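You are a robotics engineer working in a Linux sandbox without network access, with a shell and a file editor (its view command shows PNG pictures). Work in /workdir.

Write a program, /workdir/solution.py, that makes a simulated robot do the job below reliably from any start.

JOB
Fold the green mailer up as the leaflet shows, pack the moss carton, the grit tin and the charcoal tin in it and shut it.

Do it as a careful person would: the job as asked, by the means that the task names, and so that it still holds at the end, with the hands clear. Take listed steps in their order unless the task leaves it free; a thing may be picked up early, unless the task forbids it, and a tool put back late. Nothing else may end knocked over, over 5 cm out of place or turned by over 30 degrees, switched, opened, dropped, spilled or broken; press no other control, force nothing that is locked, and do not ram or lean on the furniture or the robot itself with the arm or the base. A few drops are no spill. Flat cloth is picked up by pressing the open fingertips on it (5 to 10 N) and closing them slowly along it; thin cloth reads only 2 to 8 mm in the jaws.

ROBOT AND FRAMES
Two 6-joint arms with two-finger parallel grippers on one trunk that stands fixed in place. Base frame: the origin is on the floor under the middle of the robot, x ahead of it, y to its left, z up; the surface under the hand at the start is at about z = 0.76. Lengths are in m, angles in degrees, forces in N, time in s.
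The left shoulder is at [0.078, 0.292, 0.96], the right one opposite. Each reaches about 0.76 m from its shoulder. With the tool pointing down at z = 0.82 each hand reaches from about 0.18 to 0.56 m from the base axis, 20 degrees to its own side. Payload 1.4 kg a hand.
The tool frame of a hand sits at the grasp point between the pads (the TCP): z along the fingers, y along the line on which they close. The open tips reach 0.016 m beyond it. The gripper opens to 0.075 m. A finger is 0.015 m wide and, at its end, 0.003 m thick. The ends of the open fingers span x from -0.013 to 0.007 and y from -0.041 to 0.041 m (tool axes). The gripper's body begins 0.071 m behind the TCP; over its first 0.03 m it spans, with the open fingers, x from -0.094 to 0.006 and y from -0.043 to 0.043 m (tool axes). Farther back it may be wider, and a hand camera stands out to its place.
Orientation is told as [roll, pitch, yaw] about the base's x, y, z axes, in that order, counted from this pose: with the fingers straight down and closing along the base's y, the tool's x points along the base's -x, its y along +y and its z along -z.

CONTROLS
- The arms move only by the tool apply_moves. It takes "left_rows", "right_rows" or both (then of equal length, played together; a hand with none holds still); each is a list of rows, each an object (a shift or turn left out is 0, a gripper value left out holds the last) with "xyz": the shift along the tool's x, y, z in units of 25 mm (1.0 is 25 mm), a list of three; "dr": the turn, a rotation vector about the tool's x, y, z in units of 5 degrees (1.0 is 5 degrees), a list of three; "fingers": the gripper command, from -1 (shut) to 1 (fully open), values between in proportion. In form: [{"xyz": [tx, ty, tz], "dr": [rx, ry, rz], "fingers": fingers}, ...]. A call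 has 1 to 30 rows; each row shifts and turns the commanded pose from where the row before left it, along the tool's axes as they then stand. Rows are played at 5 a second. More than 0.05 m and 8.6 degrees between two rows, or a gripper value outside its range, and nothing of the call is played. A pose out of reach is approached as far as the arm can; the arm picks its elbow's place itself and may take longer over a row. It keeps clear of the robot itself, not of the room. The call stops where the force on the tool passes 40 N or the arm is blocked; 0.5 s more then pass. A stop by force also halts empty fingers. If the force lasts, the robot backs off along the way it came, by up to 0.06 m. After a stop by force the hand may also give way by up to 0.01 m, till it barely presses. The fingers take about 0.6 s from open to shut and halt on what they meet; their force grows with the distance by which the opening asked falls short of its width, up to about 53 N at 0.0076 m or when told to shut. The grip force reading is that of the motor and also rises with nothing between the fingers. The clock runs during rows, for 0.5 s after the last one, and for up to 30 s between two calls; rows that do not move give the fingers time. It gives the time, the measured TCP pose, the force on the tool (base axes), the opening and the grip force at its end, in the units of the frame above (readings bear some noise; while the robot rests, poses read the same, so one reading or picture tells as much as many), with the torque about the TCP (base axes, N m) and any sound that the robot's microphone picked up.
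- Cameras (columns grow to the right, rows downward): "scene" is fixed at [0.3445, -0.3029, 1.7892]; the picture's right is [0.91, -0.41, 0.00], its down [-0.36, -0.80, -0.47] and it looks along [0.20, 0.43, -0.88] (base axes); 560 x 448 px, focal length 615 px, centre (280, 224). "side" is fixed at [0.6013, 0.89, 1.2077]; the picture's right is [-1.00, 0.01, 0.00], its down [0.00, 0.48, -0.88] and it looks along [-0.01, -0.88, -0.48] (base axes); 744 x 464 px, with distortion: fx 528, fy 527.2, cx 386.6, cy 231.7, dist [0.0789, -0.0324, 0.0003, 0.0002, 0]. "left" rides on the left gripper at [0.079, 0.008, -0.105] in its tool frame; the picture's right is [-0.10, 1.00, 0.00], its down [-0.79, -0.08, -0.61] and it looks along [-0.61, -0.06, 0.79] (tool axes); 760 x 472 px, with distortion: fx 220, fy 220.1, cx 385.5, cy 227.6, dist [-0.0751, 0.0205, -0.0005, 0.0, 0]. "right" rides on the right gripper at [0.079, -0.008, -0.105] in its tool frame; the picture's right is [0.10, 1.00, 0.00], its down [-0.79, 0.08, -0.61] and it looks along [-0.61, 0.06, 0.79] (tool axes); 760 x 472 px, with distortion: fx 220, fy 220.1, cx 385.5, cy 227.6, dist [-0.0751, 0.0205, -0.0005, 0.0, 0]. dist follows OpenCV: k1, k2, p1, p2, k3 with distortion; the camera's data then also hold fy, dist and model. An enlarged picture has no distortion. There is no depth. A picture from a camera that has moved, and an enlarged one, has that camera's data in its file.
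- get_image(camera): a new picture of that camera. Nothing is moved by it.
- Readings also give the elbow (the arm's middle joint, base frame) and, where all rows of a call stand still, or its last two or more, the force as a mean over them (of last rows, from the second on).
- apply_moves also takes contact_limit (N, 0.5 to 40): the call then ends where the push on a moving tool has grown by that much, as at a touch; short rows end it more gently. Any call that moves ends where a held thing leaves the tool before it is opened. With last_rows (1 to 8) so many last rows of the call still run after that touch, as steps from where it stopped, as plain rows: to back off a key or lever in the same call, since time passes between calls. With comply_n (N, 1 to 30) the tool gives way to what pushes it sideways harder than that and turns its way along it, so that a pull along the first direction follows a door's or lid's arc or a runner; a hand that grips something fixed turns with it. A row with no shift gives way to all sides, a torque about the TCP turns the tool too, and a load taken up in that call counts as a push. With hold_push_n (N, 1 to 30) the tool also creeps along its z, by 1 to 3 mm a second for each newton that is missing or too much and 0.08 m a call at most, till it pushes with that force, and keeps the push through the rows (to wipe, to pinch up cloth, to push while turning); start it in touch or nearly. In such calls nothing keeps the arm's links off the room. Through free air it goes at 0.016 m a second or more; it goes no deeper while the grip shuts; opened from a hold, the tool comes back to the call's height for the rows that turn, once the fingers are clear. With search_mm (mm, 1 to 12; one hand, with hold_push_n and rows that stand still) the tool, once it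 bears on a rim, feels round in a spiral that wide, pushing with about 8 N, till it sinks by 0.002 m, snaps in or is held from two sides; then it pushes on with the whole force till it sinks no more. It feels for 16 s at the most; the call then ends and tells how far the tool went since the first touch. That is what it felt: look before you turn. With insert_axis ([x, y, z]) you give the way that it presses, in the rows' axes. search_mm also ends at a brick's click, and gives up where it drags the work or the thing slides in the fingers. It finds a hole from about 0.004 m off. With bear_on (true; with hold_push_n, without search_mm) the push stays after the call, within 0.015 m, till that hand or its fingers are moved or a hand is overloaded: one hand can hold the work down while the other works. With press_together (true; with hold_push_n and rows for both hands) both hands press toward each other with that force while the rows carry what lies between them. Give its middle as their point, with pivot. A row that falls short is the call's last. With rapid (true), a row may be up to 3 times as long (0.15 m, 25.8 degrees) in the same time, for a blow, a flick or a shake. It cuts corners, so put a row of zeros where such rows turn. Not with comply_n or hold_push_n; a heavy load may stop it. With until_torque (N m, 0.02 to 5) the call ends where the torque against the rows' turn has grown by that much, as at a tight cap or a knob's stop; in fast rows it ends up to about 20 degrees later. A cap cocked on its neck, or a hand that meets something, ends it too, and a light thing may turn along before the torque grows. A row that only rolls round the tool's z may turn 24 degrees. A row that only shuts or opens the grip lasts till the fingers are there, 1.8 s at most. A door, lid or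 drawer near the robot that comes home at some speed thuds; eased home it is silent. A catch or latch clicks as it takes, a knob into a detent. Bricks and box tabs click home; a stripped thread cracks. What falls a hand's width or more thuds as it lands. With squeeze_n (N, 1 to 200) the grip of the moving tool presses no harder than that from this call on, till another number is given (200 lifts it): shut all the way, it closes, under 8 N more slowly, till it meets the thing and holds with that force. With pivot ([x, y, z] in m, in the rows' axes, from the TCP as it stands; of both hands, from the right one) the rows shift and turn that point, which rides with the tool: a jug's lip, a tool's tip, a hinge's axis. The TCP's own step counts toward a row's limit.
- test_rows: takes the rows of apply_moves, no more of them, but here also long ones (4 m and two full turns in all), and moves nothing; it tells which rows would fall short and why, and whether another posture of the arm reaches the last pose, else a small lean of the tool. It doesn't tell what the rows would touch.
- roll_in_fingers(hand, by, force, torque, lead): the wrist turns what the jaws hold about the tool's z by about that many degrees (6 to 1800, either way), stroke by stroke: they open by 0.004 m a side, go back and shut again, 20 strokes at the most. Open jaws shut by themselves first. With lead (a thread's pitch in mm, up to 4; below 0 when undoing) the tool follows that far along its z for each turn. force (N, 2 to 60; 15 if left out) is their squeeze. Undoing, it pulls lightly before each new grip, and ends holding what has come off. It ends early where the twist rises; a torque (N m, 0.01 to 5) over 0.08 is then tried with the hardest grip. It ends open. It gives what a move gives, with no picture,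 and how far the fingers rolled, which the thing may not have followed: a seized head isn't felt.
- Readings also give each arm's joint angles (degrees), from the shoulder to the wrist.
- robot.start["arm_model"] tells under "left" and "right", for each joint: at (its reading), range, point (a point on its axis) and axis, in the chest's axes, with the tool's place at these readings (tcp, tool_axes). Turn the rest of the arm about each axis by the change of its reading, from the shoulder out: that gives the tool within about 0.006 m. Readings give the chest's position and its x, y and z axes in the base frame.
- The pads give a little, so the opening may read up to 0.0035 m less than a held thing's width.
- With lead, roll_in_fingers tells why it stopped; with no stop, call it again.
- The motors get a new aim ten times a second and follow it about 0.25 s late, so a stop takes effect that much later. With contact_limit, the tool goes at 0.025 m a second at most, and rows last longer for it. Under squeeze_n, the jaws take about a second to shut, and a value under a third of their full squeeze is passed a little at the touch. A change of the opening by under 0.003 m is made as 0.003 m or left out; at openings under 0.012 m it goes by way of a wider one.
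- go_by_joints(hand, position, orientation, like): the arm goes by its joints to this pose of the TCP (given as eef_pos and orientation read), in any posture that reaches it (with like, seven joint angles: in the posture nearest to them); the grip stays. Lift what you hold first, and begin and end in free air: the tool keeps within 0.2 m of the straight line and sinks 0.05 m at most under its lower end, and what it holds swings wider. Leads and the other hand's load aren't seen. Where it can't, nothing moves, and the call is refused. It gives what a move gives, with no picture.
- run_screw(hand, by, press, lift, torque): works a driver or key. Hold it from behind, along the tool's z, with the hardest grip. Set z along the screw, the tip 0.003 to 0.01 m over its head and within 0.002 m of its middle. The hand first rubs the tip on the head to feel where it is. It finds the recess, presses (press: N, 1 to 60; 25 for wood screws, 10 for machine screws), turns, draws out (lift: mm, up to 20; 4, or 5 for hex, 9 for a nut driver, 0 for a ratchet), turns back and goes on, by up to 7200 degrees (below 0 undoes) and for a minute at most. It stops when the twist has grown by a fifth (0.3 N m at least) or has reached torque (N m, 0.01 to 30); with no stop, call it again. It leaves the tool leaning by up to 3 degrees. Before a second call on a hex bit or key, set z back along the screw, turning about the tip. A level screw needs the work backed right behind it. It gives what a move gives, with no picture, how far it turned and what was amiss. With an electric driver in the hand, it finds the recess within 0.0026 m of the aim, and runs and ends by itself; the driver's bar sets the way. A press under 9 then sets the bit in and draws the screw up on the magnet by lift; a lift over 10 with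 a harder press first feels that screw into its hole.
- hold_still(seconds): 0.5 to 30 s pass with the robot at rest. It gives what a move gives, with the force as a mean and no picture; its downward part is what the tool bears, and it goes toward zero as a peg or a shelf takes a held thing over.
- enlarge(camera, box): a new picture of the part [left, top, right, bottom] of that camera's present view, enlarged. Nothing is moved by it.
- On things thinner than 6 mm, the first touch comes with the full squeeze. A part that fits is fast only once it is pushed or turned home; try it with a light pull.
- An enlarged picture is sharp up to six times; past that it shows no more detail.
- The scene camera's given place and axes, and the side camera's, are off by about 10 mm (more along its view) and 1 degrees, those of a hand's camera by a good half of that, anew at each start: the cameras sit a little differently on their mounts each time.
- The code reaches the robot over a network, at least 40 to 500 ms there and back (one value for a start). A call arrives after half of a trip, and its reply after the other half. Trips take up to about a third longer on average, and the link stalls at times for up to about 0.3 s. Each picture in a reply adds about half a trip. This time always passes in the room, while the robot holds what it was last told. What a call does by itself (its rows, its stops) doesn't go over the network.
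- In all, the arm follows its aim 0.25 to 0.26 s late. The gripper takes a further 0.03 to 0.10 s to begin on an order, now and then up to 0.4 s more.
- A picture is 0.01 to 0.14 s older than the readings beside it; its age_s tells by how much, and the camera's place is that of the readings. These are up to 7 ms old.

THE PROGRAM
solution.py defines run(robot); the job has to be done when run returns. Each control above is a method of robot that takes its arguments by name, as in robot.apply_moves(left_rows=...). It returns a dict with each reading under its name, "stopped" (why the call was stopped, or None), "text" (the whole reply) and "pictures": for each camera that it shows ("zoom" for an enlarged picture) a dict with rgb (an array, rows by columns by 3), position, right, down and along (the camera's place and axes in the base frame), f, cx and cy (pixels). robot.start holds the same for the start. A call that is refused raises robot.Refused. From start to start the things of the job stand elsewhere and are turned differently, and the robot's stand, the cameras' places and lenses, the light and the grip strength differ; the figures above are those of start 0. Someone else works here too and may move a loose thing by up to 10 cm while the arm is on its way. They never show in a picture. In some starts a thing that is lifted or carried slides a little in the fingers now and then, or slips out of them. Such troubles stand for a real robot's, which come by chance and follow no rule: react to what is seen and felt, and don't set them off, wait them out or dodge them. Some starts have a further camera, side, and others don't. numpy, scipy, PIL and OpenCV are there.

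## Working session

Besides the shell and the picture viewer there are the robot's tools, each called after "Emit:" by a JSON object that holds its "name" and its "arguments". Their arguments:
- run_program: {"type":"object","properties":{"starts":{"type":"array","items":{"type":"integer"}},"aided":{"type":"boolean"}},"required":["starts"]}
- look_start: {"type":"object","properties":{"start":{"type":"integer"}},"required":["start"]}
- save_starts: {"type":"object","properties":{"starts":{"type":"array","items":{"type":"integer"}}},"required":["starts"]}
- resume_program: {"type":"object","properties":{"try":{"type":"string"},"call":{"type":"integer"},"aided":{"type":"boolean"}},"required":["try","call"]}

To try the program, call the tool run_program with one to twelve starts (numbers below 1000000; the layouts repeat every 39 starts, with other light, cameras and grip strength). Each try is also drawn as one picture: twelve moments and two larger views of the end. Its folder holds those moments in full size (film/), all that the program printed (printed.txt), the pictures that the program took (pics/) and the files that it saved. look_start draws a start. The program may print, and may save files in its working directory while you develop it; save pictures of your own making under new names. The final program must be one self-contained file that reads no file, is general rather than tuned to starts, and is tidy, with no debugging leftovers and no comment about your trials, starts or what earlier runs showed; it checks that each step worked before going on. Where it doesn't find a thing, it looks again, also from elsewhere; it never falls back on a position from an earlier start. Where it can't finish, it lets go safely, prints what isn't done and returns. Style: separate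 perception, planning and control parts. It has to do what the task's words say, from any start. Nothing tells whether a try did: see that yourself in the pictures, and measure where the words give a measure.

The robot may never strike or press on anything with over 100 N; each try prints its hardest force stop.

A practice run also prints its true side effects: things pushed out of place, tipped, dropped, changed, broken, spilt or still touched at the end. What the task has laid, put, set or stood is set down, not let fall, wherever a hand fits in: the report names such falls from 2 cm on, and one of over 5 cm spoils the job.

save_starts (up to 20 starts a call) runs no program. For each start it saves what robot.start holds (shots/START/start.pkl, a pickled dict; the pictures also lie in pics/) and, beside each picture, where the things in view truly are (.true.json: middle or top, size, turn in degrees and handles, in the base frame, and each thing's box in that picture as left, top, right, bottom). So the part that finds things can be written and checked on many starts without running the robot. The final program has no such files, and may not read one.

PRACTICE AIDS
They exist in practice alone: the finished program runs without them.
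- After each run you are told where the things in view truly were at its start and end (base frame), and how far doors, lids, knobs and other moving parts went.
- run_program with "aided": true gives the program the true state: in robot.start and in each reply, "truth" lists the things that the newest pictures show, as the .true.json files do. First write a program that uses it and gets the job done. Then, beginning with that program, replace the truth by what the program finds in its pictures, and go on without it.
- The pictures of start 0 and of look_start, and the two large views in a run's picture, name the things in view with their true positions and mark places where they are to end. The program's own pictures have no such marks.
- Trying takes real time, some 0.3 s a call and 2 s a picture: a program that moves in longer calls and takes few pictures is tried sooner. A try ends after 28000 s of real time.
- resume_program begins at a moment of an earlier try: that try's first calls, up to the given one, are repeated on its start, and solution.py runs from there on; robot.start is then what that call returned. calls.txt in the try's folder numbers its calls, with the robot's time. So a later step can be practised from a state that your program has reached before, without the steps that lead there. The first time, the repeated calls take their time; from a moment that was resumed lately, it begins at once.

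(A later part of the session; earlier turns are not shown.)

```bash
cd /workdir; sed -n 1,400p src/c_plan.py
```

```text
# ======================================================================================
# Planning
# ======================================================================================

class Block:
    """A box that the arms keep a distance from."""

    def __init__(self, low, high, distance, pose=np.eye(4)):
        self.low, self.high, self.distance, self.pose = np.array(low), np.array(high), distance, pose

    def gaps(self, points):
        local = (points - self.pose[:3, 3]) @ self.pose[:3, :3]
        beyond = np.maximum(self.low - local, local - self.high)
        return norm(np.maximum(beyond, 0)) + np.minimum(beyond.max(-1), 0) - self.distance


BEAM = Block([-0.2, -0.43, 0.83], [0.185, 0.43, 0.893], 0.008)
WORK_PLACES = [(0, 0, 0), (-12, 0, 0), (12, 0.02, 0), (0, 0, 0.05), (0, -0.03, 0)]  # turn and shift


class Room:
    """The table's edges, the tray and the goods, and the blocks that stand for what is around them."""

    def __init__(self, front, left):
        self.front, self.left, self.tray = front, left, None
        self.goods, self.contents = {}, {}  # poses outside the mailer, and poses in its frame
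        self.table = Block([front - 0.02, -2, 0], [2, 2, TABLE], 0)
        self.around = [BEAM, Block([-1, left + 0.01, 0], [2, 2, 0.93], 0.008),
                       Block([-1, -2, 0], [2, left - TABLE_WIDTH - 0.02, 0.9], 0.008),
                       Block([0, -2, -1], [2, 2, 0.32], 0, frame(turn(Y, 28), [front + 0.505, 0, TABLE]))]

    @property
    def on_tray(self):
        return [] if self.tray is None else [Block([*-TRAY, 0], [*TRAY, 0.01], 0.001, self.tray)]

    def note(self, name, pose, mailer):
        """Keep a good's pose; None if it is in a hand."""
        self.goods.pop(name, None)
        self.contents.pop(name, None)
        if pose is not None and PANELS['floor'].outside(carry(inverse(mailer.pose), pose[:3, 3])) < -0.012:
            self.contents[name] = inverse(mailer.pose) @ pose
        elif pose is not None:
            self.goods[name] = pose

    def poses(self, mailer):
        return self.goods | {name: mailer.pose @ pose for name, pose in self.contents.items()}

    def blocks(self, poses):
        """The blocks that stand for goods, by name."""
        return {name: Block(np.multiply(GOODS[name], [-0.5, -0.5, 0]), np.multiply(GOODS[name], [0.5, 0.5, 1]),
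                            0.002, pose) for name, pose in poses.items()}

    def grid(self, cell, margin=0.005):
        """Places along x and along y that cover the table up to the leaflet."""
        return (np.arange(self.front + margin, self.front + 0.51 - margin, cell),
                np.arange(self.left - TABLE_WIDTH + margin, self.left - margin, cell))

    def settled(self, pose, mailer):
        """A good's pose at the height of what it stands on: the mailer's floor, the tray or the table."""
        place, height = pose[:3, 3], 0
        if PANELS['floor'].outside(carry(inverse(mailer.pose), place)) < 0:
            height = CARD
        elif self.tray is None or (abs(carry(inverse(self.tray), place)[:2]) < TRAY).all():
            height = TRAY_FLOOR
        return frame(pose[:3, :3], [*place[:2], TABLE + height])

    def free_spots(self, name, mailer):
        """Poses in which a good can stand on the tray or on the bare table, the nearest first."""
        start = self.poses(mailer)[name]
        others = [block for other, block in self.blocks(self.goods).items() if other != name]
        places = sorted(itertools.product(*self.grid(0.05)), key=lambda place: norm(place - start[:2, 3]))
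        for place, yaw in itertools.product([start[:2, 3], *places], (20, -10, 50, -40, 80, -70)):
            pose = self.settled(on_table(*place, yaw), mailer)
            outline = footprint(name, pose)
            rim = (abs(carry(inverse(self.tray), outline)[:, :2]) - TRAY).max(1)
            if ((rim.max() < -0.01 or rim.min() > 0.025) and place[0] > max(self.front + 0.08, 0.33)
                    and place[1] > self.left - TABLE_WIDTH + 0.07
                    and norm(EDGES.placed(mailer, Z)[0] - pose[:3, 3]).min() > 0.1
                    and all(block.gaps(outline).min() > 0.012 for block in others)):
                yield pose

    def clearance(self, mailer):
        """The least room between the mailer and the tray or the goods."""
        outline = EDGES.placed(mailer, Z)[0]
        blocks = [*self.on_tray, *self.blocks(self.goods).values()]
        return min((block.gaps(outline).min() for block in blocks), default=1)

    def prying_place(self, blank):
        """The shift to the nearest place for the blank at which its front edge is on the table or well over its brink."""
        def flaw(shift):
            moved = blank.moved(frame(place=shift) @ blank.pose)
            near, far = sorted(moved.at(-120.7, v)[0] for v in (-45, 45))
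            on_brink = min(self.front + 0.014 - near, max(far + 0.008 - self.front, self.front - 0.045 - near))
            reach = EDGES.placed(moved, Z)[0].max(0)
            spare = min(self.clearance(moved), self.front + 0.525 - reach[0], self.left + 0.01 - reach[1])
            return (norm(shift) + 20 * (max(0.287 - near, on_brink, 0) + max(0.004 - spare, 0))
                    + 4 * max(moved.pose[0, 3] - 0.42, 0) + 2 * max(moved.pose[1, 3] - 0.24, 0))

        return min((mm(x, y, 0) for x in range(-100, 170, 10) for y in range(-60, 100, 15)), key=flaw)

    def work_place(self, mailer, yaw, variant):
        """A pose that suits both hands: close to the tray and well on the table."""
        turned, ahead, aside = WORK_PLACES[variant % len(WORK_PLACES)]
        ys = np.arange(0.4, min(self.left - 0.485, 0.02), -0.005)
        xs = np.clip(np.interp(ys, [0.12, 0.2], [0.41, 0.38]) + ahead, self.front + 0.075, self.front + 0.22 + ahead / 2)
        poses = [on_table(x, y + aside, yaw + turned) for x, y in zip(xs, ys)]
        clear = [self.clearance(mailer.moved(frame(place=-aside * Y) @ pose))
                 > np.interp(pose[1, 3], [0.17, 0.25], [0.036, 0.02]) for pose in poses]
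        return poses[max(np.argmin(clear + [False]) - 1, 0)]


def lean(pitch, roll, spin):
    """A tool orientation that points forward by pitch and to the left by roll."""
    return turn(Y, -np.asarray(pitch)) @ turn(X, roll) @ turn(Z, spin) @ Arm.DOWN


def around(best, reach, step=10):
    """Values near a preferred one, each with its cost."""
    return [(best + k * step, (k * step / 30) ** 2) for k in range(-(reach // step), reach // step + 1)]


def either(*values):
    return [(value, 0) for value in values]


def postures(pose, pitches, rolls, spins):
    """Tool orientations in a frame and their costs, from choices of pitch, roll and spin."""
    choices = np.array(list(itertools.product(pitches, rolls, spins)))
    return pose[:3, :3] @ lean(*choices[..., 0].T), choices[..., 1].sum(1)


def any_posture():
    """Tool orientations that lean any way, and their costs."""
    choices = [(tilt, heading, spin) for tilt in (0, 15, 30, 40, 50, 60)
               for heading in range(0, 360, {0: 360, 15: 45}.get(tilt, 20)) for spin in range(-150, 151, 30)]
    tilt, heading, spin = np.array(choices, float).T
    return turn(Z, heading) @ lean(tilt, 0, spin - heading), (tilt / 45) ** 2 + (spin / 150) ** 2


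ANY_POSTURE = any_posture()


class Way:
    """A waypoint of the fingers, and the mailer as it stands when they are there.

    push is the force to exert; touch names the panels that the fingers may meet; facing is the
    direction in which the place lies from the shut tips; swing turns the tool with its work;
    point is the part of the tool that is meant; checks is how often its arrival there is measured
    and corrected, and dwell how long it then stays.
    """

    def __init__(self, place, mailer, opening=0., push=np.zeros(3), touch=(), facing=np.zeros(3),
                 swing=np.eye(3), spin=0., point=TIP, speed=0.08, checks=0, dwell=0.):
        self.place, self.mailer, self.opening, self.push = place, mailer, opening, push
        self.touch, self.facing, self.swing, self.point = touch, facing, swing, point
        self.spin, self.speed, self.checks, self.dwell = spin, speed, checks, dwell

    def but(self, **changes):
        return Way(**vars(self) | changes)

    def poses(self, rotations):
        rotations = self.swing @ rotations @ turn(Z, -self.spin)
        bulk = abs(self.facing @ rotations) @ mm(6, 2.5, 0)
        return frame(rotations, self.place - bulk[..., None] * self.facing - rotations @ self.point)


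class Stroke:
    """Waypoints of one hand with the tool orientation that was chosen for them."""

    def __init__(self, hand, ways, rotation, margin=0., cost=0.):
        self.hand, self.ways, self.rotation, self.margin, self.cost = hand, ways, rotation, margin, cost
        self.score = min(margin, 0.008) - 0.002 * cost
        self.poses = np.array([way.poses(rotation) for way in ways])

    def part(self, start, end=None):
        return Stroke(self.hand, self.ways[start:end], self.rotation, self.margin, self.cost)

    def but(self, **changes):
        return Stroke(self.hand, [way.but(**changes) for way in self.ways], self.rotation, self.margin, self.cost)

    def along(self, *ways):
        """Other waypoints for the same hand in the same orientation."""
        return Stroke(self.hand, list(ways), self.rotation)

    def moved(self, move):
        return self.along(*(way.but(place=carry(move, way.place), swing=move[:3, :3] @ way.swing,
                                    mailer=way.mailer.moved(move @ way.mailer.pose)) for way in self.ways))


def ranked(strokes):
    if not strokes:
        raise NoWay('no hand gets at the place')
    return sorted(strokes, key=lambda stroke: -stroke.score)


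def first_of(plan, *choices):
    """The result of planning for the first combination of choices that allows it."""
    for choice in itertools.product(*choices):
        with contextlib.suppress(NoWay):
            return plan(*choice)
    raise NoWay('no hand gets at the place')


def matching(picks, puts):
    """The best pair of strokes that hold a good in the same way."""
    pairs = [(pick, puts[grasp]) for grasp, pick in picks.items() if grasp in puts]
    if not pairs:
        raise NoWay('no grasp suits both places')
    return max(pairs, key=lambda pair: pair[0].score + pair[1].score)


def sphere_gaps(centres, radii, others, other_radii):
    """The least gap from each of several sets of spheres to another set."""
    squares = (centres ** 2).sum(-1)[..., None] + (others ** 2).sum(-1) - 2 * centres @ others.T
    return (np.sqrt(np.maximum(squares, 0)) - radii[:, None] - other_radii).min((-1, -2))


class Planner:
    """Chooses orientations and paths that are within reach and clear of everything."""

    APART = 0.028
    LAG = 0.115  # how far the motors' aim may lie from the tool before the arm counts as blocked
    TOLERANCE = np.array([[0.003], [0.009]])

    def __init__(self, arms, room):
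        self.arms, self.room = arms, room
        self.random = np.random.default_rng(0)
        depth = TIP[2] - gripper_balls(0)[:, 2]
        self.keep = np.full(len(arms['left'].balls(Arm.DRAWN_AT, 0)[1]), 0.015)
        self.keep[:GRIPPER] = np.minimum(0.08 * depth - 0.001, 0.008)

    def margins(self, hand, joints, opening, mailer, other, touch=(), keep=None):
        """How much more room than needed the arm has at several postures: from the rest, from the card."""
        centres, radii = self.arms[hand].balls(joints, opening)
        needed = radii + (self.keep if keep is None else keep)
        gaps = np.min([block.gaps(centres) for block in self.room.around], 0)
        near = np.min([block.gaps(centres) for block in [self.room.table] + self.room.on_tray], 0)
        first = FINGERS if 'table' in touch else 0
        gaps[:, first:] = np.minimum(gaps, near)[:, first:]
        for name, block in self.room.blocks(self.room.poses(mailer)).items():
            first = FINGERS if name in touch else 0
            gaps[:, first:] = np.minimum(gaps[:, first:], block.gaps(centres[:, first:]))
        card = np.full(len(joints), np.inf)
        for name, pose in mailer.frames.items():
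            part = slice(FINGERS if name in touch else 0, -8)
            local = (centres[:, part] - pose[:3, 3]) @ pose[:3, :3]
            gap = np.hypot(np.maximum(PANELS[name].outside(local), 0), local[..., 2]) - CARD / 2
            card = np.minimum(card, (gap - needed[part]).min(1))
        itself = (norm(centres[:, -12:] - centres[:, GRIPPER - 1, None]) - radii[-12:]).min(1) - 0.04
        least = np.minimum((gaps - needed).min(1), itself)
        if other is not None:
            least = np.minimum(least, sphere_gaps(centres, radii, *other) - self.APART)
        return np.array([least, card])

    def swept(self, stroke):
        """The spheres that an arm fills in the course of a stroke."""
        arm = self.arms[stroke.hand]
        parts = [arm.balls(arm.joints_at(pose), way.opening) for pose, way in zip(stroke.poses, stroke.ways)]
        return tuple(np.concatenate(part) for part in zip(*parts))

    def strokes(self, hand, ways, choices, other=None):
        """All orientations in which a hand can follow waypoints, the best one first."""
        arm, (rotations, costs) = self.arms[hand], choices
        margins = np.full((2, len(costs)), np.inf)
        for way in ways:
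            poses = way.poses(rotations)
            leeway = np.minimum(arm.leeway(arm.motor_aim(poses, way.push, way.point)), arm.leeway(arm.joints_at(poses)))
            spare = self.LAG - arm.lag(poses, way.push, way.point)
            margins[0] = np.min([margins[0], leeway / 1000 - 0.005, spare / 3], 0)
        for way in [ways[-1], *ways[:-1]]:
            alive = (margins > -self.TOLERANCE).all(0)
            if alive.any():
                joints = arm.joints_at(way.poses(rotations[alive]))
                margins[:, alive] = np.minimum(margins[:, alive], self.margins(
                    hand, joints, way.opening, way.mailer, other, way.touch))
        alive, margins = (margins > -self.TOLERANCE).all(0), margins.min(0)
        best = np.argsort(0.002 * costs - np.minimum(margins, 0.008))
        best = best[alive[best]][:60]
        return [Stroke(hand, ways, rotations[i], margins[i], costs[i]) for i in best]

    def team(self, holds, *tasks):
        """The best stroke to hold with, and for each task the best stroke that is clear of it."""
        def thinned(strokes, count):
            return [(s, self.swept(Stroke(s.hand, s.ways[::-2], s.rotation) if len(s.ways) > 5 else s))
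                    for s in strokes[:count // 2] + strokes[count // 2::max(1, 2 * len(strokes) // count)]]

        tasks = [thinned(strokes, 24) for strokes in tasks]
        best, best_score = None, -np.inf
        for hold, held in thinned(holds, 60):
            if hold.score + sum(task[0][0].score for task in tasks) <= best_score:
                break
            team, score = [hold], hold.score
            for task in tasks:
                pick, pick_score = None, -np.inf
                for work, balls in task:
                    if work.score > pick_score:
                        spare = sphere_gaps(*balls, *held) - self.APART
                        if spare > 0 and work.score + min(spare - 0.015, 0) / 2 > pick_score:
                            pick, pick_score = work, work.score + min(spare - 0.015, 0) / 2
                team, score = team + [pick], score + pick_score
            if score > best_score:
                best, best_score = team, score
        if best is None:
            raise NoWay('the hands would be in the way of each other')
        return best

    def path(self, hand, start, goal, opening, mailer, other, load=0.):
        """Closely spaced joint angles that lead from one posture to another, or None."""
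        arm = self.arms[hand]
        ends = np.array([start, goal])
        poses = arm.base @ arm.forward(ends)
        keep = np.maximum(self.keep + 0.008, 0.014)
        keep[:2] += load
        allowed = np.minimum(self.margins(hand, ends, opening, mailer, other, keep=keep), 0)[:, None] - 0.002

        def clear(joints):
            tips = carry(arm.base @ arm.forward(joints), TIP)
            away = norm(tips[:, None] - carry(poses, TIP))
            bound = np.maximum(allowed + 0.15 * away, np.minimum(allowed + 0.4 * away, -0.013)).min(2)
            return (self.margins(hand, joints, opening, mailer, other, keep=keep) >= np.minimum(bound, 0)).all(0)

        def travel(joints, others):
            return norm(arm.balls(joints, 0)[0][..., ::9, :] - arm.balls(others, 0)[0][..., ::9, :]).max(-1)

        def leg(a, b, spacing):
            return np.linspace(a, b, int(travel(a, b) / spacing) + 2)

        if clear(leg(start, goal, 0.008)).all():
            return leg(start, goal, 0.02)
        for count, scatter in ((40, 1), (120, 1.5), (240, 2.5)):
            nodes = self.stopovers(arm, ends, poses, count, scatter)
            nodes = np.vstack([ends, nodes[clear(nodes)]])
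            marks = arm.balls(nodes, 0)[0][:, ::9]
            lengths = norm(marks[:, None] - marks).max(-1) + 0.03
            checked = set()
            for _ in range(6 * count):
                before = dijkstra(lengths, indices=1, return_predecessors=True)[1]
                if before[0] < 0:
                    break
                route = [0]
                while route[-1] != 1:
                    route.append(before[route[-1]])
                for i, j in zip(route, route[1:]):
                    if (i, j) not in checked and not clear(leg(nodes[i], nodes[j], 0.008)).all():
                        lengths[i, j] = lengths[j, i] = np.inf
                        break
                    checked.add((i, j))
                else:
                    return np.vstack([leg(nodes[i], nodes[j], 0.02) for i, j in zip(route, route[1:])])
        return None

    def survey_poses(self, hand, blank, seat, other, count=6):
        """Poses like those of the work, as unlike as can be, from which a hand sees the blank."""
        arm, draw = self.arms[hand], lambda low, high: self.random.uniform(low, high, 600)
        rotations = lean(draw(-15, 40), -arm.side * draw(-10, 55), draw(-100, 100))
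        tips = np.c_[draw(0.32, 0.55), blank.pose[1, 3] + draw(-0.14, 0.14), TABLE + draw(0.07, 0.15)]
        poses = frame(rotations, tips - rotations @ TIP)
        poses = poses[arm.leeway(arm.solve(poses)) > 10]
        poses = poses[self.margins(hand, arm.solve(poses), WIDE, blank, other).min(0) > 0.03]
        rays = unit(carry(inverse(poses @ seat)[:, None], carry(blank.pose, EDGES.points[EDGES.cut][::6])))
        seen = ((abs(rays[..., 0]) < 1.5 * rays[..., 2]) & (abs(rays[..., 1]) < 0.95 * rays[..., 2])).mean(1)
        poses = poses[np.argsort(-seen)[:max(count, len(poses) // 2)]]
        joints = arm.solve(poses) * [1.5, 1, 1, 1, 1, 0.5]
        chosen = [0]
        while len(chosen) < count:
            chosen.append(norm(joints[:, None] - joints[chosen]).min(1).argmax())
        return poses[sorted(chosen, key=lambda i: joints[i, 5])]

    def stopovers(self, arm, ends, poses, count, scatter):
        """Postures to pass through: drawn back from either end, or raised between them."""
        drawn = [frame(place=distance * way) @ pose for pose in poses
                 for way in (Z, -pose[:3, 2], unit(Z - pose[:3, 2]), unit(Z - X), unit(Z + arm.side * Y))
                 for distance in (0.03, 0.06, 0.1, 0.16, 0.22)]
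        shares = np.clip(self.random.uniform(-0.3, 1.3, (count, 1)), 0, 1)
        joints = ends[0] + shares * (ends[1] - ends[0])
        joints[:, 3:] += self.random.normal(0, 10 * scatter, (count, 3))
        shifts = self.random.normal([-0.02, 0.03 * arm.side, 0.08], 0.04 * scatter, (count, 3))
        nodes = arm.joints_at(np.vstack([drawn, frame(place=shifts) @ arm.base @ arm.forward(joints)]))
        return nodes[arm.leeway(nodes) > 3]


CREASE = 0.9  # N m that one metre of fresh crease takes before it gives
HOLD = 0.032
GENTLE = 0.022  # m/s at which a tip may meet the table
NEARLY_UPRIGHT = 87  # a wall that leans inward is in the way of the side walls' tops
STAGES = 4  # waypoints of a slide


def springs_to(peak):
    """The angle at which a crease comes to rest after it was bent to another."""
    return 0.62 * peak - 9


def resistance(name, radius, start, angle):
    """The force, at a distance from a crease that rests at one angle, that holds it at another."""
    share = np.clip((angle - start) / max(20, 1.5 * start), 0, 1 - max(angle, 0) / 400)
    return share * CREASE * np.ptp(PANELS[name].outline @ PANELS[name].axis) / radius
```

```bash
cd /workdir; sed -n 400,760p src/c_plan.py
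```

```text
def above(way, rise, **changes):
    return way.but(place=way.place + rise * Z, **changes)


def press_ways(mailer, spot, force, later=(), height=0.025):
    """Come down on a flat panel and press on it, clear of the mailer's later states too."""
    place, touch = mailer.at(*spot, 3), ['floor', 'left outer', 'right outer', 'table']
    landed = Way(place, mailer.level, 0, -2 * Z, touch, -Z, speed=GENTLE)
    return [Way(place + height * Z, mailer.level), above(landed, 0.005, push=0 * Z, speed=0.06), landed,
            *(landed.but(mailer=state.level, push=-force * Z, speed=0.06) for state in (mailer, *later))]


def drag_ways(mailer, shift):
    """Press on the flat blank and slide it along, against its friction on the table."""
    ways = press_ways(mailer, (0, 0), 10)
    start, moved = ways[-1], mailer.moved(frame(place=shift) @ mailer.pose)
    pull = start.but(push=start.push + 5 * unit(shift), speed=0.08)
    end = start.but(place=start.place + shift, mailer=moved, speed=0.08)
    return [*ways, pull, end.but(push=pull.push, checks=3), end, Way(end.place + 0.02 * Z, moved)]


def front_grip_ways(mailer, v, angles=()):
    """Come down over the front wall, grip it and turn it to the given angles."""
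    def way(angle, slant=0., height=36, opening=0.):
        turned = mailer.folded({'front': angle})
        return Way(turned.at(-56.5 - height, v, 0, 'front'), turned, opening, touch=['front'],
                   swing=turn(mailer.along(Y), angle + slant - 90))

    start = mailer.angles['front']
    slant = np.clip(80 - start, 0, 8)
    over = way(start, slant, 64, HOLD)
    return [over.but(place=over.place + 0.022 * Z, touch=()), way(start, slant, 36, HOLD), way(start + slant),
            *map(way, angles)]


def side_grip_ways(mailer, hand, u):
    """Come down over a finished side wall and grip it."""
    touch = side_parts(hand)
    return [Way(mailer.at(u, SIDE[hand] * 89.9, z), mailer, opening, touch=touch * (z < 70))
            for z, opening in ((82, 0.04), (32, 0.04), (32, 0))]


def ear_grip_ways(mailer, hand):
    """Come down over a back ear, grip it, and stand the back wall up by it."""
    ear = f'{hand} back ear'
    upright = mailer.folded({'back': NEARLY_UPRIGHT, ear: max(mailer.angles[ear], 88)})

    def way(share, height=35, opening=0.):
        state = mailer.folded({name: mailer.angles[name] + share * (upright.angles[name] - mailer.angles[name])
                               for name in ('back', ear)})
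        return Way(state.at(56.5 + height, SIDE[hand] * 124, 0, ear), state, opening, touch=[ear] * (height < 70),
                   swing=state.frames[ear][:3, :3] @ upright.frames[ear][:3, :3].T, speed=0.06)

    return [way(0, 84, HOLD), way(0, 35, HOLD), way(0), way(0.5), way(1)]


def carried(way, move):
    """The waypoint of a gripping hand after it has moved the mailer."""
    return Way(carry(move, way.place), way.mailer.moved(move @ way.mailer.pose), touch=way.touch,
               swing=move[:3, :3] @ way.swing)


def carrying(ways, moves):
    """The waypoints of a grip and of moves made with it; the end of a slide is checked."""
    return ways + [carried(ways[-1], move).but(checks=3 * (index == STAGES - 1)) for index, move in enumerate(moves)]


def slide(start, goal):
    """The moves that lead the mailer in stages from one pose to another."""
    return [blend(start, goal, share) @ inverse(start) for share in np.linspace(0, 1, STAGES + 1)[1:]]


def rolled(mailer, hand, angle, pivot):
    """The move that raises one side of the mailer."""
    return hinge(mailer.at(0, -SIDE[hand] * pivot), mailer.along(X), SIDE[hand] * angle)


def fold_ways(mailer, name, spot, goal, touch=(), sag=0., dwell=0.5):
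    """Push a panel round its crease with the shut tips, hold it there, and let it spring back.

    Where the fingers' flanks may touch the panels, the tips pass lower by up to sag.
    """
    panel, start = PANELS[name], mailer.angles[name]
    radius = norm(np.cross(mm(*spot, 0) - panel.point, panel.axis))
    rest = max(start, springs_to(min(goal, 150)))

    def way(angle, standoff=0., loaded_from=start):
        state = mailer.folded({name: angle})
        facing = state.frames[name][:3, 2]
        place = state.at(*spot, panel=name) - facing * (CARD / 2 + standoff) - sag * cosd(min(angle, 90)) * Z
        flank = [name] if standoff == 0 and goal - angle > 45 else []
        return Way(place, state, push=resistance(name, radius, loaded_from, angle) * facing,
                   touch=[*touch, *flank], facing=facing)

    angles = np.linspace(start, goal, int((goal - start) / 20) + 2)
    return [way(start, 0.02 + sag), *map(way, angles[:-1]), way(goal).but(checks=4, dwell=dwell),
            way((goal + rest) / 2, 0, rest), way(rest, 0, rest), way(rest, 0.014 + sag, rest)]


def lever_ways(mailer, v, finger, peak):
    """Stand one finger on the floor, pinch the front wall's edge with the other, and tip the hand."""
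    far = TIP - finger * 0.035 * Y

    def way(angle, height=0, force=0, reach=0, opening=WIDE, speed=0.05):
        swing = turn(mailer.along(Y), angle)
        return Way(mailer.at(-51.5, v, 3 + height) - swing @ mailer.along(mm(reach, 0, 0)),
                   mailer.folded({'front': angle}), opening, -force * Z, ['floor', 'front', 'table'],
                   swing=swing, point=far + finger * mm(0, reach, 0), speed=speed)

    return [way(0, 25), way(0, 5), way(0, 0, 5, 36, speed=GENTLE), way(0, 0, 18, 14),
            *(way(a, 0, 19, 10 - min(2 * a, 28), 0, 0.03) for a in np.linspace(3, peak, 6)),
            way(peak, 0, 16), way(peak), way(peak, 30).but(mailer=mailer.folded({'front': springs_to(peak)}))]


def wedge_ways(mailer, v, finger, goal=132):
    """Raise the front wall from under its edge on the slanted inner face of an open finger."""
    opening, start = 0.055, max(mailer.angles['front'], 0)
    depth = np.clip(64 * sind(start) - 2, 5, 12)

    def way(angle, force=0., back=0., lower=depth, speed=0.05):
        out, up = mailer.along([-cosd(angle), 0, sind(angle)]), mailer.along([sind(angle), 0, cosd(angle)])
        on_edge = 0.0642 * out + mailer.along(mm(0.3 * lower, 0, -lower))
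        on_face = 0.053 * out - CARD / 2 * up + mailer.along(mm(0, 0, 1.5))
        place = mailer.at(-56.5, v, 0) + on_edge + np.clip((angle - 50) / 30, 0, 1) * (on_face - on_edge)
        grip = 2.8 / np.tan(np.radians(min(22 + angle, 90))) * (back == 0)
        return Way(place - mailer.along(mm(back, 0, 0)), mailer.folded({'front': angle}), opening,
                   force * up - grip * out, ['front', 'left front ear', 'right front ear', 'table'],
                   point=TIP + finger * opening / 2 * Y, speed=speed)

    rest = springs_to(goal)
    angles = [start, start + 4, *np.linspace(start + 12, goal, 8)]
    ways = [way(a, resistance('front', 0.055, start, a)).but(checks=int(a > 30)) for a in angles]
    return [way(start, 0, 12, depth - 22), way(start, 0, 12, speed=GENTLE), *ways[:-1],
            ways[-1].but(checks=4, dwell=1), way((goal + rest) / 2, 0.7), way(rest, 0, 16)]


def heave_ways(mailer, lifted, hand, u):
    """Slip the shut tips under the lifted side of the mailer, and swing its outer wall up on them.

    Where the upper crease has given way already, they push on the outer wall itself.
    """
    side = SIDE[hand]
    touch = side_parts(hand)

    def way(v, z, angle, force):
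        state = mailer.folded({touch[0]: angle})
        return Way(mailer.at(u, side * v, z), state, push=force * state.frames[touch[0]][:3, 2], touch=touch)

    rise = [(186, 18, 30, 1), (168, 34, 40, 1.3), (146, 50, 50, 1.6), (122, 56, 66, 2)]
    if mailer.angles[touch[1]] > 25:
        rise = [(148, 8, 12, 0), (145, 21, 26, 3), (137, 34, 42, 3), (122, 49, 64, 2)]
    return [way(245, 15, 0, 0).but(mailer=lifted), way(200, 9, 0, 0).but(mailer=lifted), *(way(*stage) for stage in rise),
            way(106, 56, 82, 2), way(95, 54, 92, 2), way(115, 56, 72, 0.7), way(145, 52, 50, 0),
            way(175, 55, 48, 0)]


def lid_way(mailer, angle, start=0., out=0, u=240):
    """The open left hand astride the lid's far corner, its lower finger bearing the back wall."""
    opening, force = 0.05, resistance('back', 0.184, start, angle)
    state = mailer.folded({'back': angle, 'lid': max(mailer.angles['lid'], 12 * force)})
    place = state.at(u, 50 + out, -1.5 - 20 * max(cosd(angle), 0), 'tuck')
    place[2] = max(place[2], TABLE + 0.009)
    return Way(place, state, opening, force * state.frames['lid'][:3, 2], ['lid', 'tuck'],
               spin=-min(angle, 95) * 0.9, point=TIP + opening / 2 * Y)


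def lift_ways(mailer):
    """Raise the back wall by the lid for the first time, and set it back to where it rests."""
    return [*(lid_way(mailer, angle, 0, -4, 248) for angle in (10, 24, 38, 52, 66, 82)),
            *(lid_way(mailer, 28, 28, out, 248) for out in (-4, 50))]


def swing_ways(mailer, peak):
    """Take the lid's corner from the side and swing the back wall well past upright."""
    start, rest = mailer.angles['back'], springs_to(peak) - 6
    angles = np.linspace(start, peak, 7)
    return [lid_way(mailer, start, start, 50), *(lid_way(mailer, angle, min(start, 30)) for angle in angles[:-1]),
            lid_way(mailer, peak, 30).but(checks=4, dwell=8), *(lid_way(mailer, angle, rest) for angle in (110, 88)),
            *(lid_way(mailer, rest, rest, out) for out in (0, 50))]


def ear_ways(mailer, name, peak):
    """Turn an ear in; a back ear overhangs the tips at first, and takes its wall along as it goes."""
    hand, end, _ = name.split()
    ways = fold_ways(mailer, name, (80 if end == 'back' else -82, SIDE[hand] * 128), peak, dwell=3)
    if end == 'front':
        return ways
    first = ways[0].but(place=np.maximum(ways[0].place, [-1, -1, TABLE + 0.012]))
    return [first.but(place=first.place + mailer.along(mm(18, SIDE[hand] * 22, 10))),
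            *(way.but(touch=[name]) for way in (first, ways[1])),
            *(way.but(mailer=way.mailer.folded({'back': 92}), touch=[name]) for way in ways[2:-3]), *ways[-3:]]


def side_parts(hand):
    return [f'{hand} {part}' for part in ('outer', 'top', 'inner', 'front ear', 'back ear')]


def roll_over_ways(mailer, hand, u=20):
    """Turn an inner wall over with one finger while the other keeps the outer wall up, then pinch.

    The finger keeps away from the upper crease: bent too far, it sets the tabs on the floor.
    """
    side, touch = SIDE[hand], side_parts(hand)
    outer, top, inner = walls = touch[:3]
    start, bent = mailer.angles[outer], mailer.angles[top] + mailer.angles[inner]

    def way(place, state, force):
        rim = side * carry(inverse(mailer.pose), state.at(u, side * 158.3, 0, outer))[1]
        opening = np.clip(max(rim, 0.0933) + 0.0057 - side * carry(inverse(mailer.pose), place)[1], 0.026, WIDE)
        return Way(place, state, opening, force * state.frames[inner][:3, 2], touch,
                   swing=turn(mailer.along(X), -side * np.interp(state.angles[inner], [50, 80], [10, 3])),
                   point=TIP - side * opening / 2 * Y, speed=0.05)

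    def stand(angle, standoff=0):
        state = mailer.folded({outer: angle})
        if start + bent > 105:
            return way(state.at(u, side * 197, -1.5 - 1.5 * standoff, inner), state, 0)
        return way(state.at(u, side * 227.6, 0, inner) + mailer.along(mm(0, side * (3 + standoff), -18)), state, 0)

    def bend(first, second, radius):
        state = mailer.folded({outer: 90, top: first, inner: second} | ({'back': 91} if first > 55 else {}))
        return way(state.at(u, side * (165.2 + radius), -1.5, inner), state, min(first / 20, 1) * 120 / (radius + 6))

    bends = [(4, 4, 30), (20, 15, 30), (38, 28, 31), (52, 42, 32), (58, 56, 36), (62, 72, 42), (64, 86, 48), (66, 98, 50)]
    done = sum(first + second < bent - 10 for first, second, _ in bends[:4])
    rolled = mailer.folded(dict.fromkeys(walls, 90) | {'back': 91})
    return [stand(start, 16), *map(stand, np.linspace(start, max(start, 76), 3)),
            *(bend(*bends[max(index, done)]) for index in range(len(bends))),
            Way(mailer.at(u, side * 89.9, 16), rolled, 0, touch=touch, speed=0.03)]


def palm_ways(low, force):
    """Load the palm on a pinched wall, loosen the fingers under that load, and take it off."""
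    pressed = low.but(push=-force * Z, speed=0.08)
    loose = low.but(push=-25 * Z, opening=0.0125, speed=0.08)
    return [low.but(push=-6 * Z, speed=0.04), *[pressed] * 5, pressed.but(opening=loose.opening), *[loose] * 4,
            loose.but(push=0 * Z, speed=0.16)]


GRASP_TILTS = np.array([-30, -20, -10, 0, 10, 20, 25, 30, 35, 40, 45.])
GRASPS = lean(GRASP_TILTS, 0, 0), ((GRASP_TILTS - 30) / 30) ** 2
GRASP_HEIGHT = mm(0, 0, 7)
BERTHS = {'moss carton': (4, -34, -34), 'grit tin': (4, 27, 1), 'charcoal tin': (10, 54, 44)}  # u, v lowered, v final


def pick_ways(mailer, name, pose, roll=0):
    """Come down round a good and lift it; the tool's orientation counts from the good's frame."""
    width = GOODS[name][1]
    down = Way(carry(pose, GRASP_HEIGHT + mm(0, 0, abs(roll) / 4)), mailer, min(width + 0.02, WIDE),
               touch=[name, 'table', 'floor'], swing=pose[:3, :3] @ turn(X, roll), speed=0.04)
    if PANELS['floor'].outside(carry(inverse(mailer.pose), pose[:3, 3])) < 0:
        down = down.but(opening=width + 0.01, touch=[*down.touch, *GOODS])
        return [above(down, 0.07), down, above(down, 0.075, opening=width, speed=0.08)]
    return [above(down, 0.045), down, above(down, 0.05, opening=width, speed=0.08)]


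def put_ways(lowered, final, height):
    """Lower a held good from a height, slide it to its place, set it down and leave it."""
    loose = final.but(opening=final.opening + 0.005)
    return [above(lowered, height, touch=['lid', 'tuck']), above(lowered, 0.03, speed=0.08), above(lowered, 0.003),
            above(final, 0.003), final.but(push=-1.5 * Z, speed=GENTLE), loose,
            above(loose, 0.025), above(loose, height + 0.005, speed=0.1)]


def stow_ways(mailer, name, heading):
    """Put a good in its berth; it comes down a little to the side and pushes the earlier ones along."""
    u, *vs = BERTHS[name]
    lowered, final = (Way(mailer.at(u, v, 3) + GRASP_HEIGHT, mailer, GOODS[name][1], speed=speed,
                          touch=['floor', 'lid', 'tuck', 'table', *GOODS], swing=mailer.pose[:3, :3] @ turn(Z, heading))
                      for v, speed in zip(vs, (0.05, 0.03)))
    return put_ways(lowered, final, 0.075)


def set_down_ways(mailer, name, pose):
    way = pick_ways(mailer, name, pose)[1].but(opening=GOODS[name][1])
    return put_ways(way, way, 0.05)


def in_berth(name, pose):
    """Whether a good, at a pose in the mailer's frame, leaves room for the others, the wings and the tuck flap."""
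    u, v, _ = pose[:3, 3] * 1000
    low, high = {'moss carton': (-64, -20), 'grit tin': (-18, 14), 'charcoal tin': (28, 64)}[name]
    askew = 0 if name in ROUND else abs(wrap(yaw_of(pose), 180))
    return low < v < high and 500 * GOODS[name][0] - 54 < u < 35 and askew < 28


def twist_ways(mailer, v, give, peak):
    """Grip the tuck flap at its edge and turn the hand about its crease, while the lid gives way."""
    start, rest = mailer.angles['tuck'], springs_to(peak)

    def way(angle, opening=0., out=0.):
        share = np.clip((angle - rest) / (peak - rest), 0, 1)
        state = mailer.folded({'tuck': angle, 'lid': mailer.angles['lid'] - give * share})
        pull = (resistance('tuck', 0.109, start, angle) + give * share / 14) * state.frames['lid'][:3, 2]
        return Way(state.at(264, v, 0, 'tuck'), state, opening, -pull, touch=['tuck'] * (out == 0),
                   swing=state.frames['tuck'][:3, :3] @ upright.T, point=TIP + out * Z)

    upright = mailer.pose[:3, :3] @ turn(Y, -90)
    loose = way(rest).but(push=0 * Z)
    return [way(start, HOLD, 0.05), way(start, HOLD), *map(way, np.linspace(start, peak, 7)),
            way((peak + rest) / 2).but(push=0 * Z), loose, loose.but(opening=0.02),
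            loose.but(opening=0.02, point=TIP + 0.05 * Z)]


def curl_ways(mailer, hand, finger, peak):
    """Sweep a wing round with the nearer finger as the lid gives way, and pinch it toward the lid that the other backs."""
    name, side, u, radius = f'{hand} wing', SIDE[hand], 173, 44
    start, ahead = mailer.angles[name], mailer.frames['lid'][:3, 2]

    def way(angle, standoff=0.):
        give = 7 * max(cosd(angle), 0) * min((angle - start) / 15, 1)
        state = mailer.folded({name: angle, 'lid': mailer.angles['lid'] + give})
        facing = state.frames[name][:3, 2]
        place = state.at(u, side * (83 + radius), -1.5 - standoff, name) - 0.003 * max(cosd(angle), 0) * ahead
        backed = (place - mailer.at(u, 0, -1.5, 'lid')) @ ahead
        opening = backed + np.interp(angle, [90, 140], [0.008, 0]) if angle > 90 else 0.054
        force = resistance(name, radius / 1000, start, angle) * (facing - min(facing @ ahead, 0) * ahead)
        return Way(place, state, opening, force, [name, 'lid'] * (standoff == 0),
                   point=TIP + finger * opening / 2 * Y, speed=0.06, checks=int(angle > start))

    pinch = way(peak).but(dwell=2)
    loose = Way(pinch.place + (0.066 - pinch.opening) * ahead, mailer.folded({name: 92}), 0.072,
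                touch=[name, 'lid'], point=TIP + finger * 0.036 * Y)
    return [way(start, 16), *map(way, np.linspace(start, peak, 9)[:-1]), pinch, loose,
            loose.but(place=loose.place + mailer.along(mm(0, side * 70, 0)), touch=())]


def shut_ways(mailer, finger, v):
    """Take the roof that lid and tuck make between the fingers, lead the tuck in, and press."""
    start, rest = mailer.angles['lid'], mailer.angles['tuck']
    touch = ['lid', 'tuck']

    def roof(lid, tuck, pitch, inward=0., onward=0., checks=0):
        state = mailer.folded({'lid': lid, 'tuck': tuck})
        swing = turn(mailer.along(Y), -pitch)
        near, across = state.at(271.5, v, -1.5, 'tuck'), swing @ mailer.along(X)
        outward, _, normal = state.frames['lid'][:3, :3].T
        opening = (state.at(230.5, v, -1.5, 'lid') - near) @ normal / (across @ normal)
        opening = max(opening + 0.003, 0.046) if lid < 20 else opening
        return Way(near, state, opening, onward * normal - inward * outward, touch,
                   swing=swing, point=TIP + finger * opening / 2 * Y, speed=0.04, checks=checks)

    def press(lid, force, rise=0., checks=0):
        state = mailer.folded({'lid': lid, 'tuck': np.interp(lid, [62, 90], [105, 91])})
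        return Way(state.at(190, v, -1.5, 'lid') + rise * Z, state, 0.062, force * state.frames['lid'][:3, 2], touch,
                   swing=turn(mailer.along(Y), np.interp(lid, [62, 90], [-12, 2])),
                   point=TIP - finger * 0.031 * Y, speed=0.03, checks=checks)

    home = [press(90, 5), press(90, 14).but(checks=1, dwell=1), press(90, 0), press(90, 0, 0.04)]
    if start > 62:
        return [press(start, 0, 0.03), press(start, 1), *home]
    leading = [(24, 112, -2, 3.5, 1.5, 1), (38, 116, 8, 4, 2.5, 1), (48, 118, 16, 4, 2.5, 1), (57, 118, 21, 4, 2.5, 1),
               (66, 117, 24, 4, 2.5, 2)]
    pitch = np.interp(start, [15, 62], [-4, 22])
    first = roof(start, rest, pitch)
    return [above(first, 0.03, touch=()), first, roof(start + 3, max(rest, 72), pitch, 1.5),
            roof(start + 6, max(rest, 92), pitch, 2.5, 0, 1), roof(start + 10, 106, pitch, 3, 0, 1),
            *(roof(*stage) for stage in leading if stage[0] > start + 10), press(73, 3), press(82, 3), *home]
```

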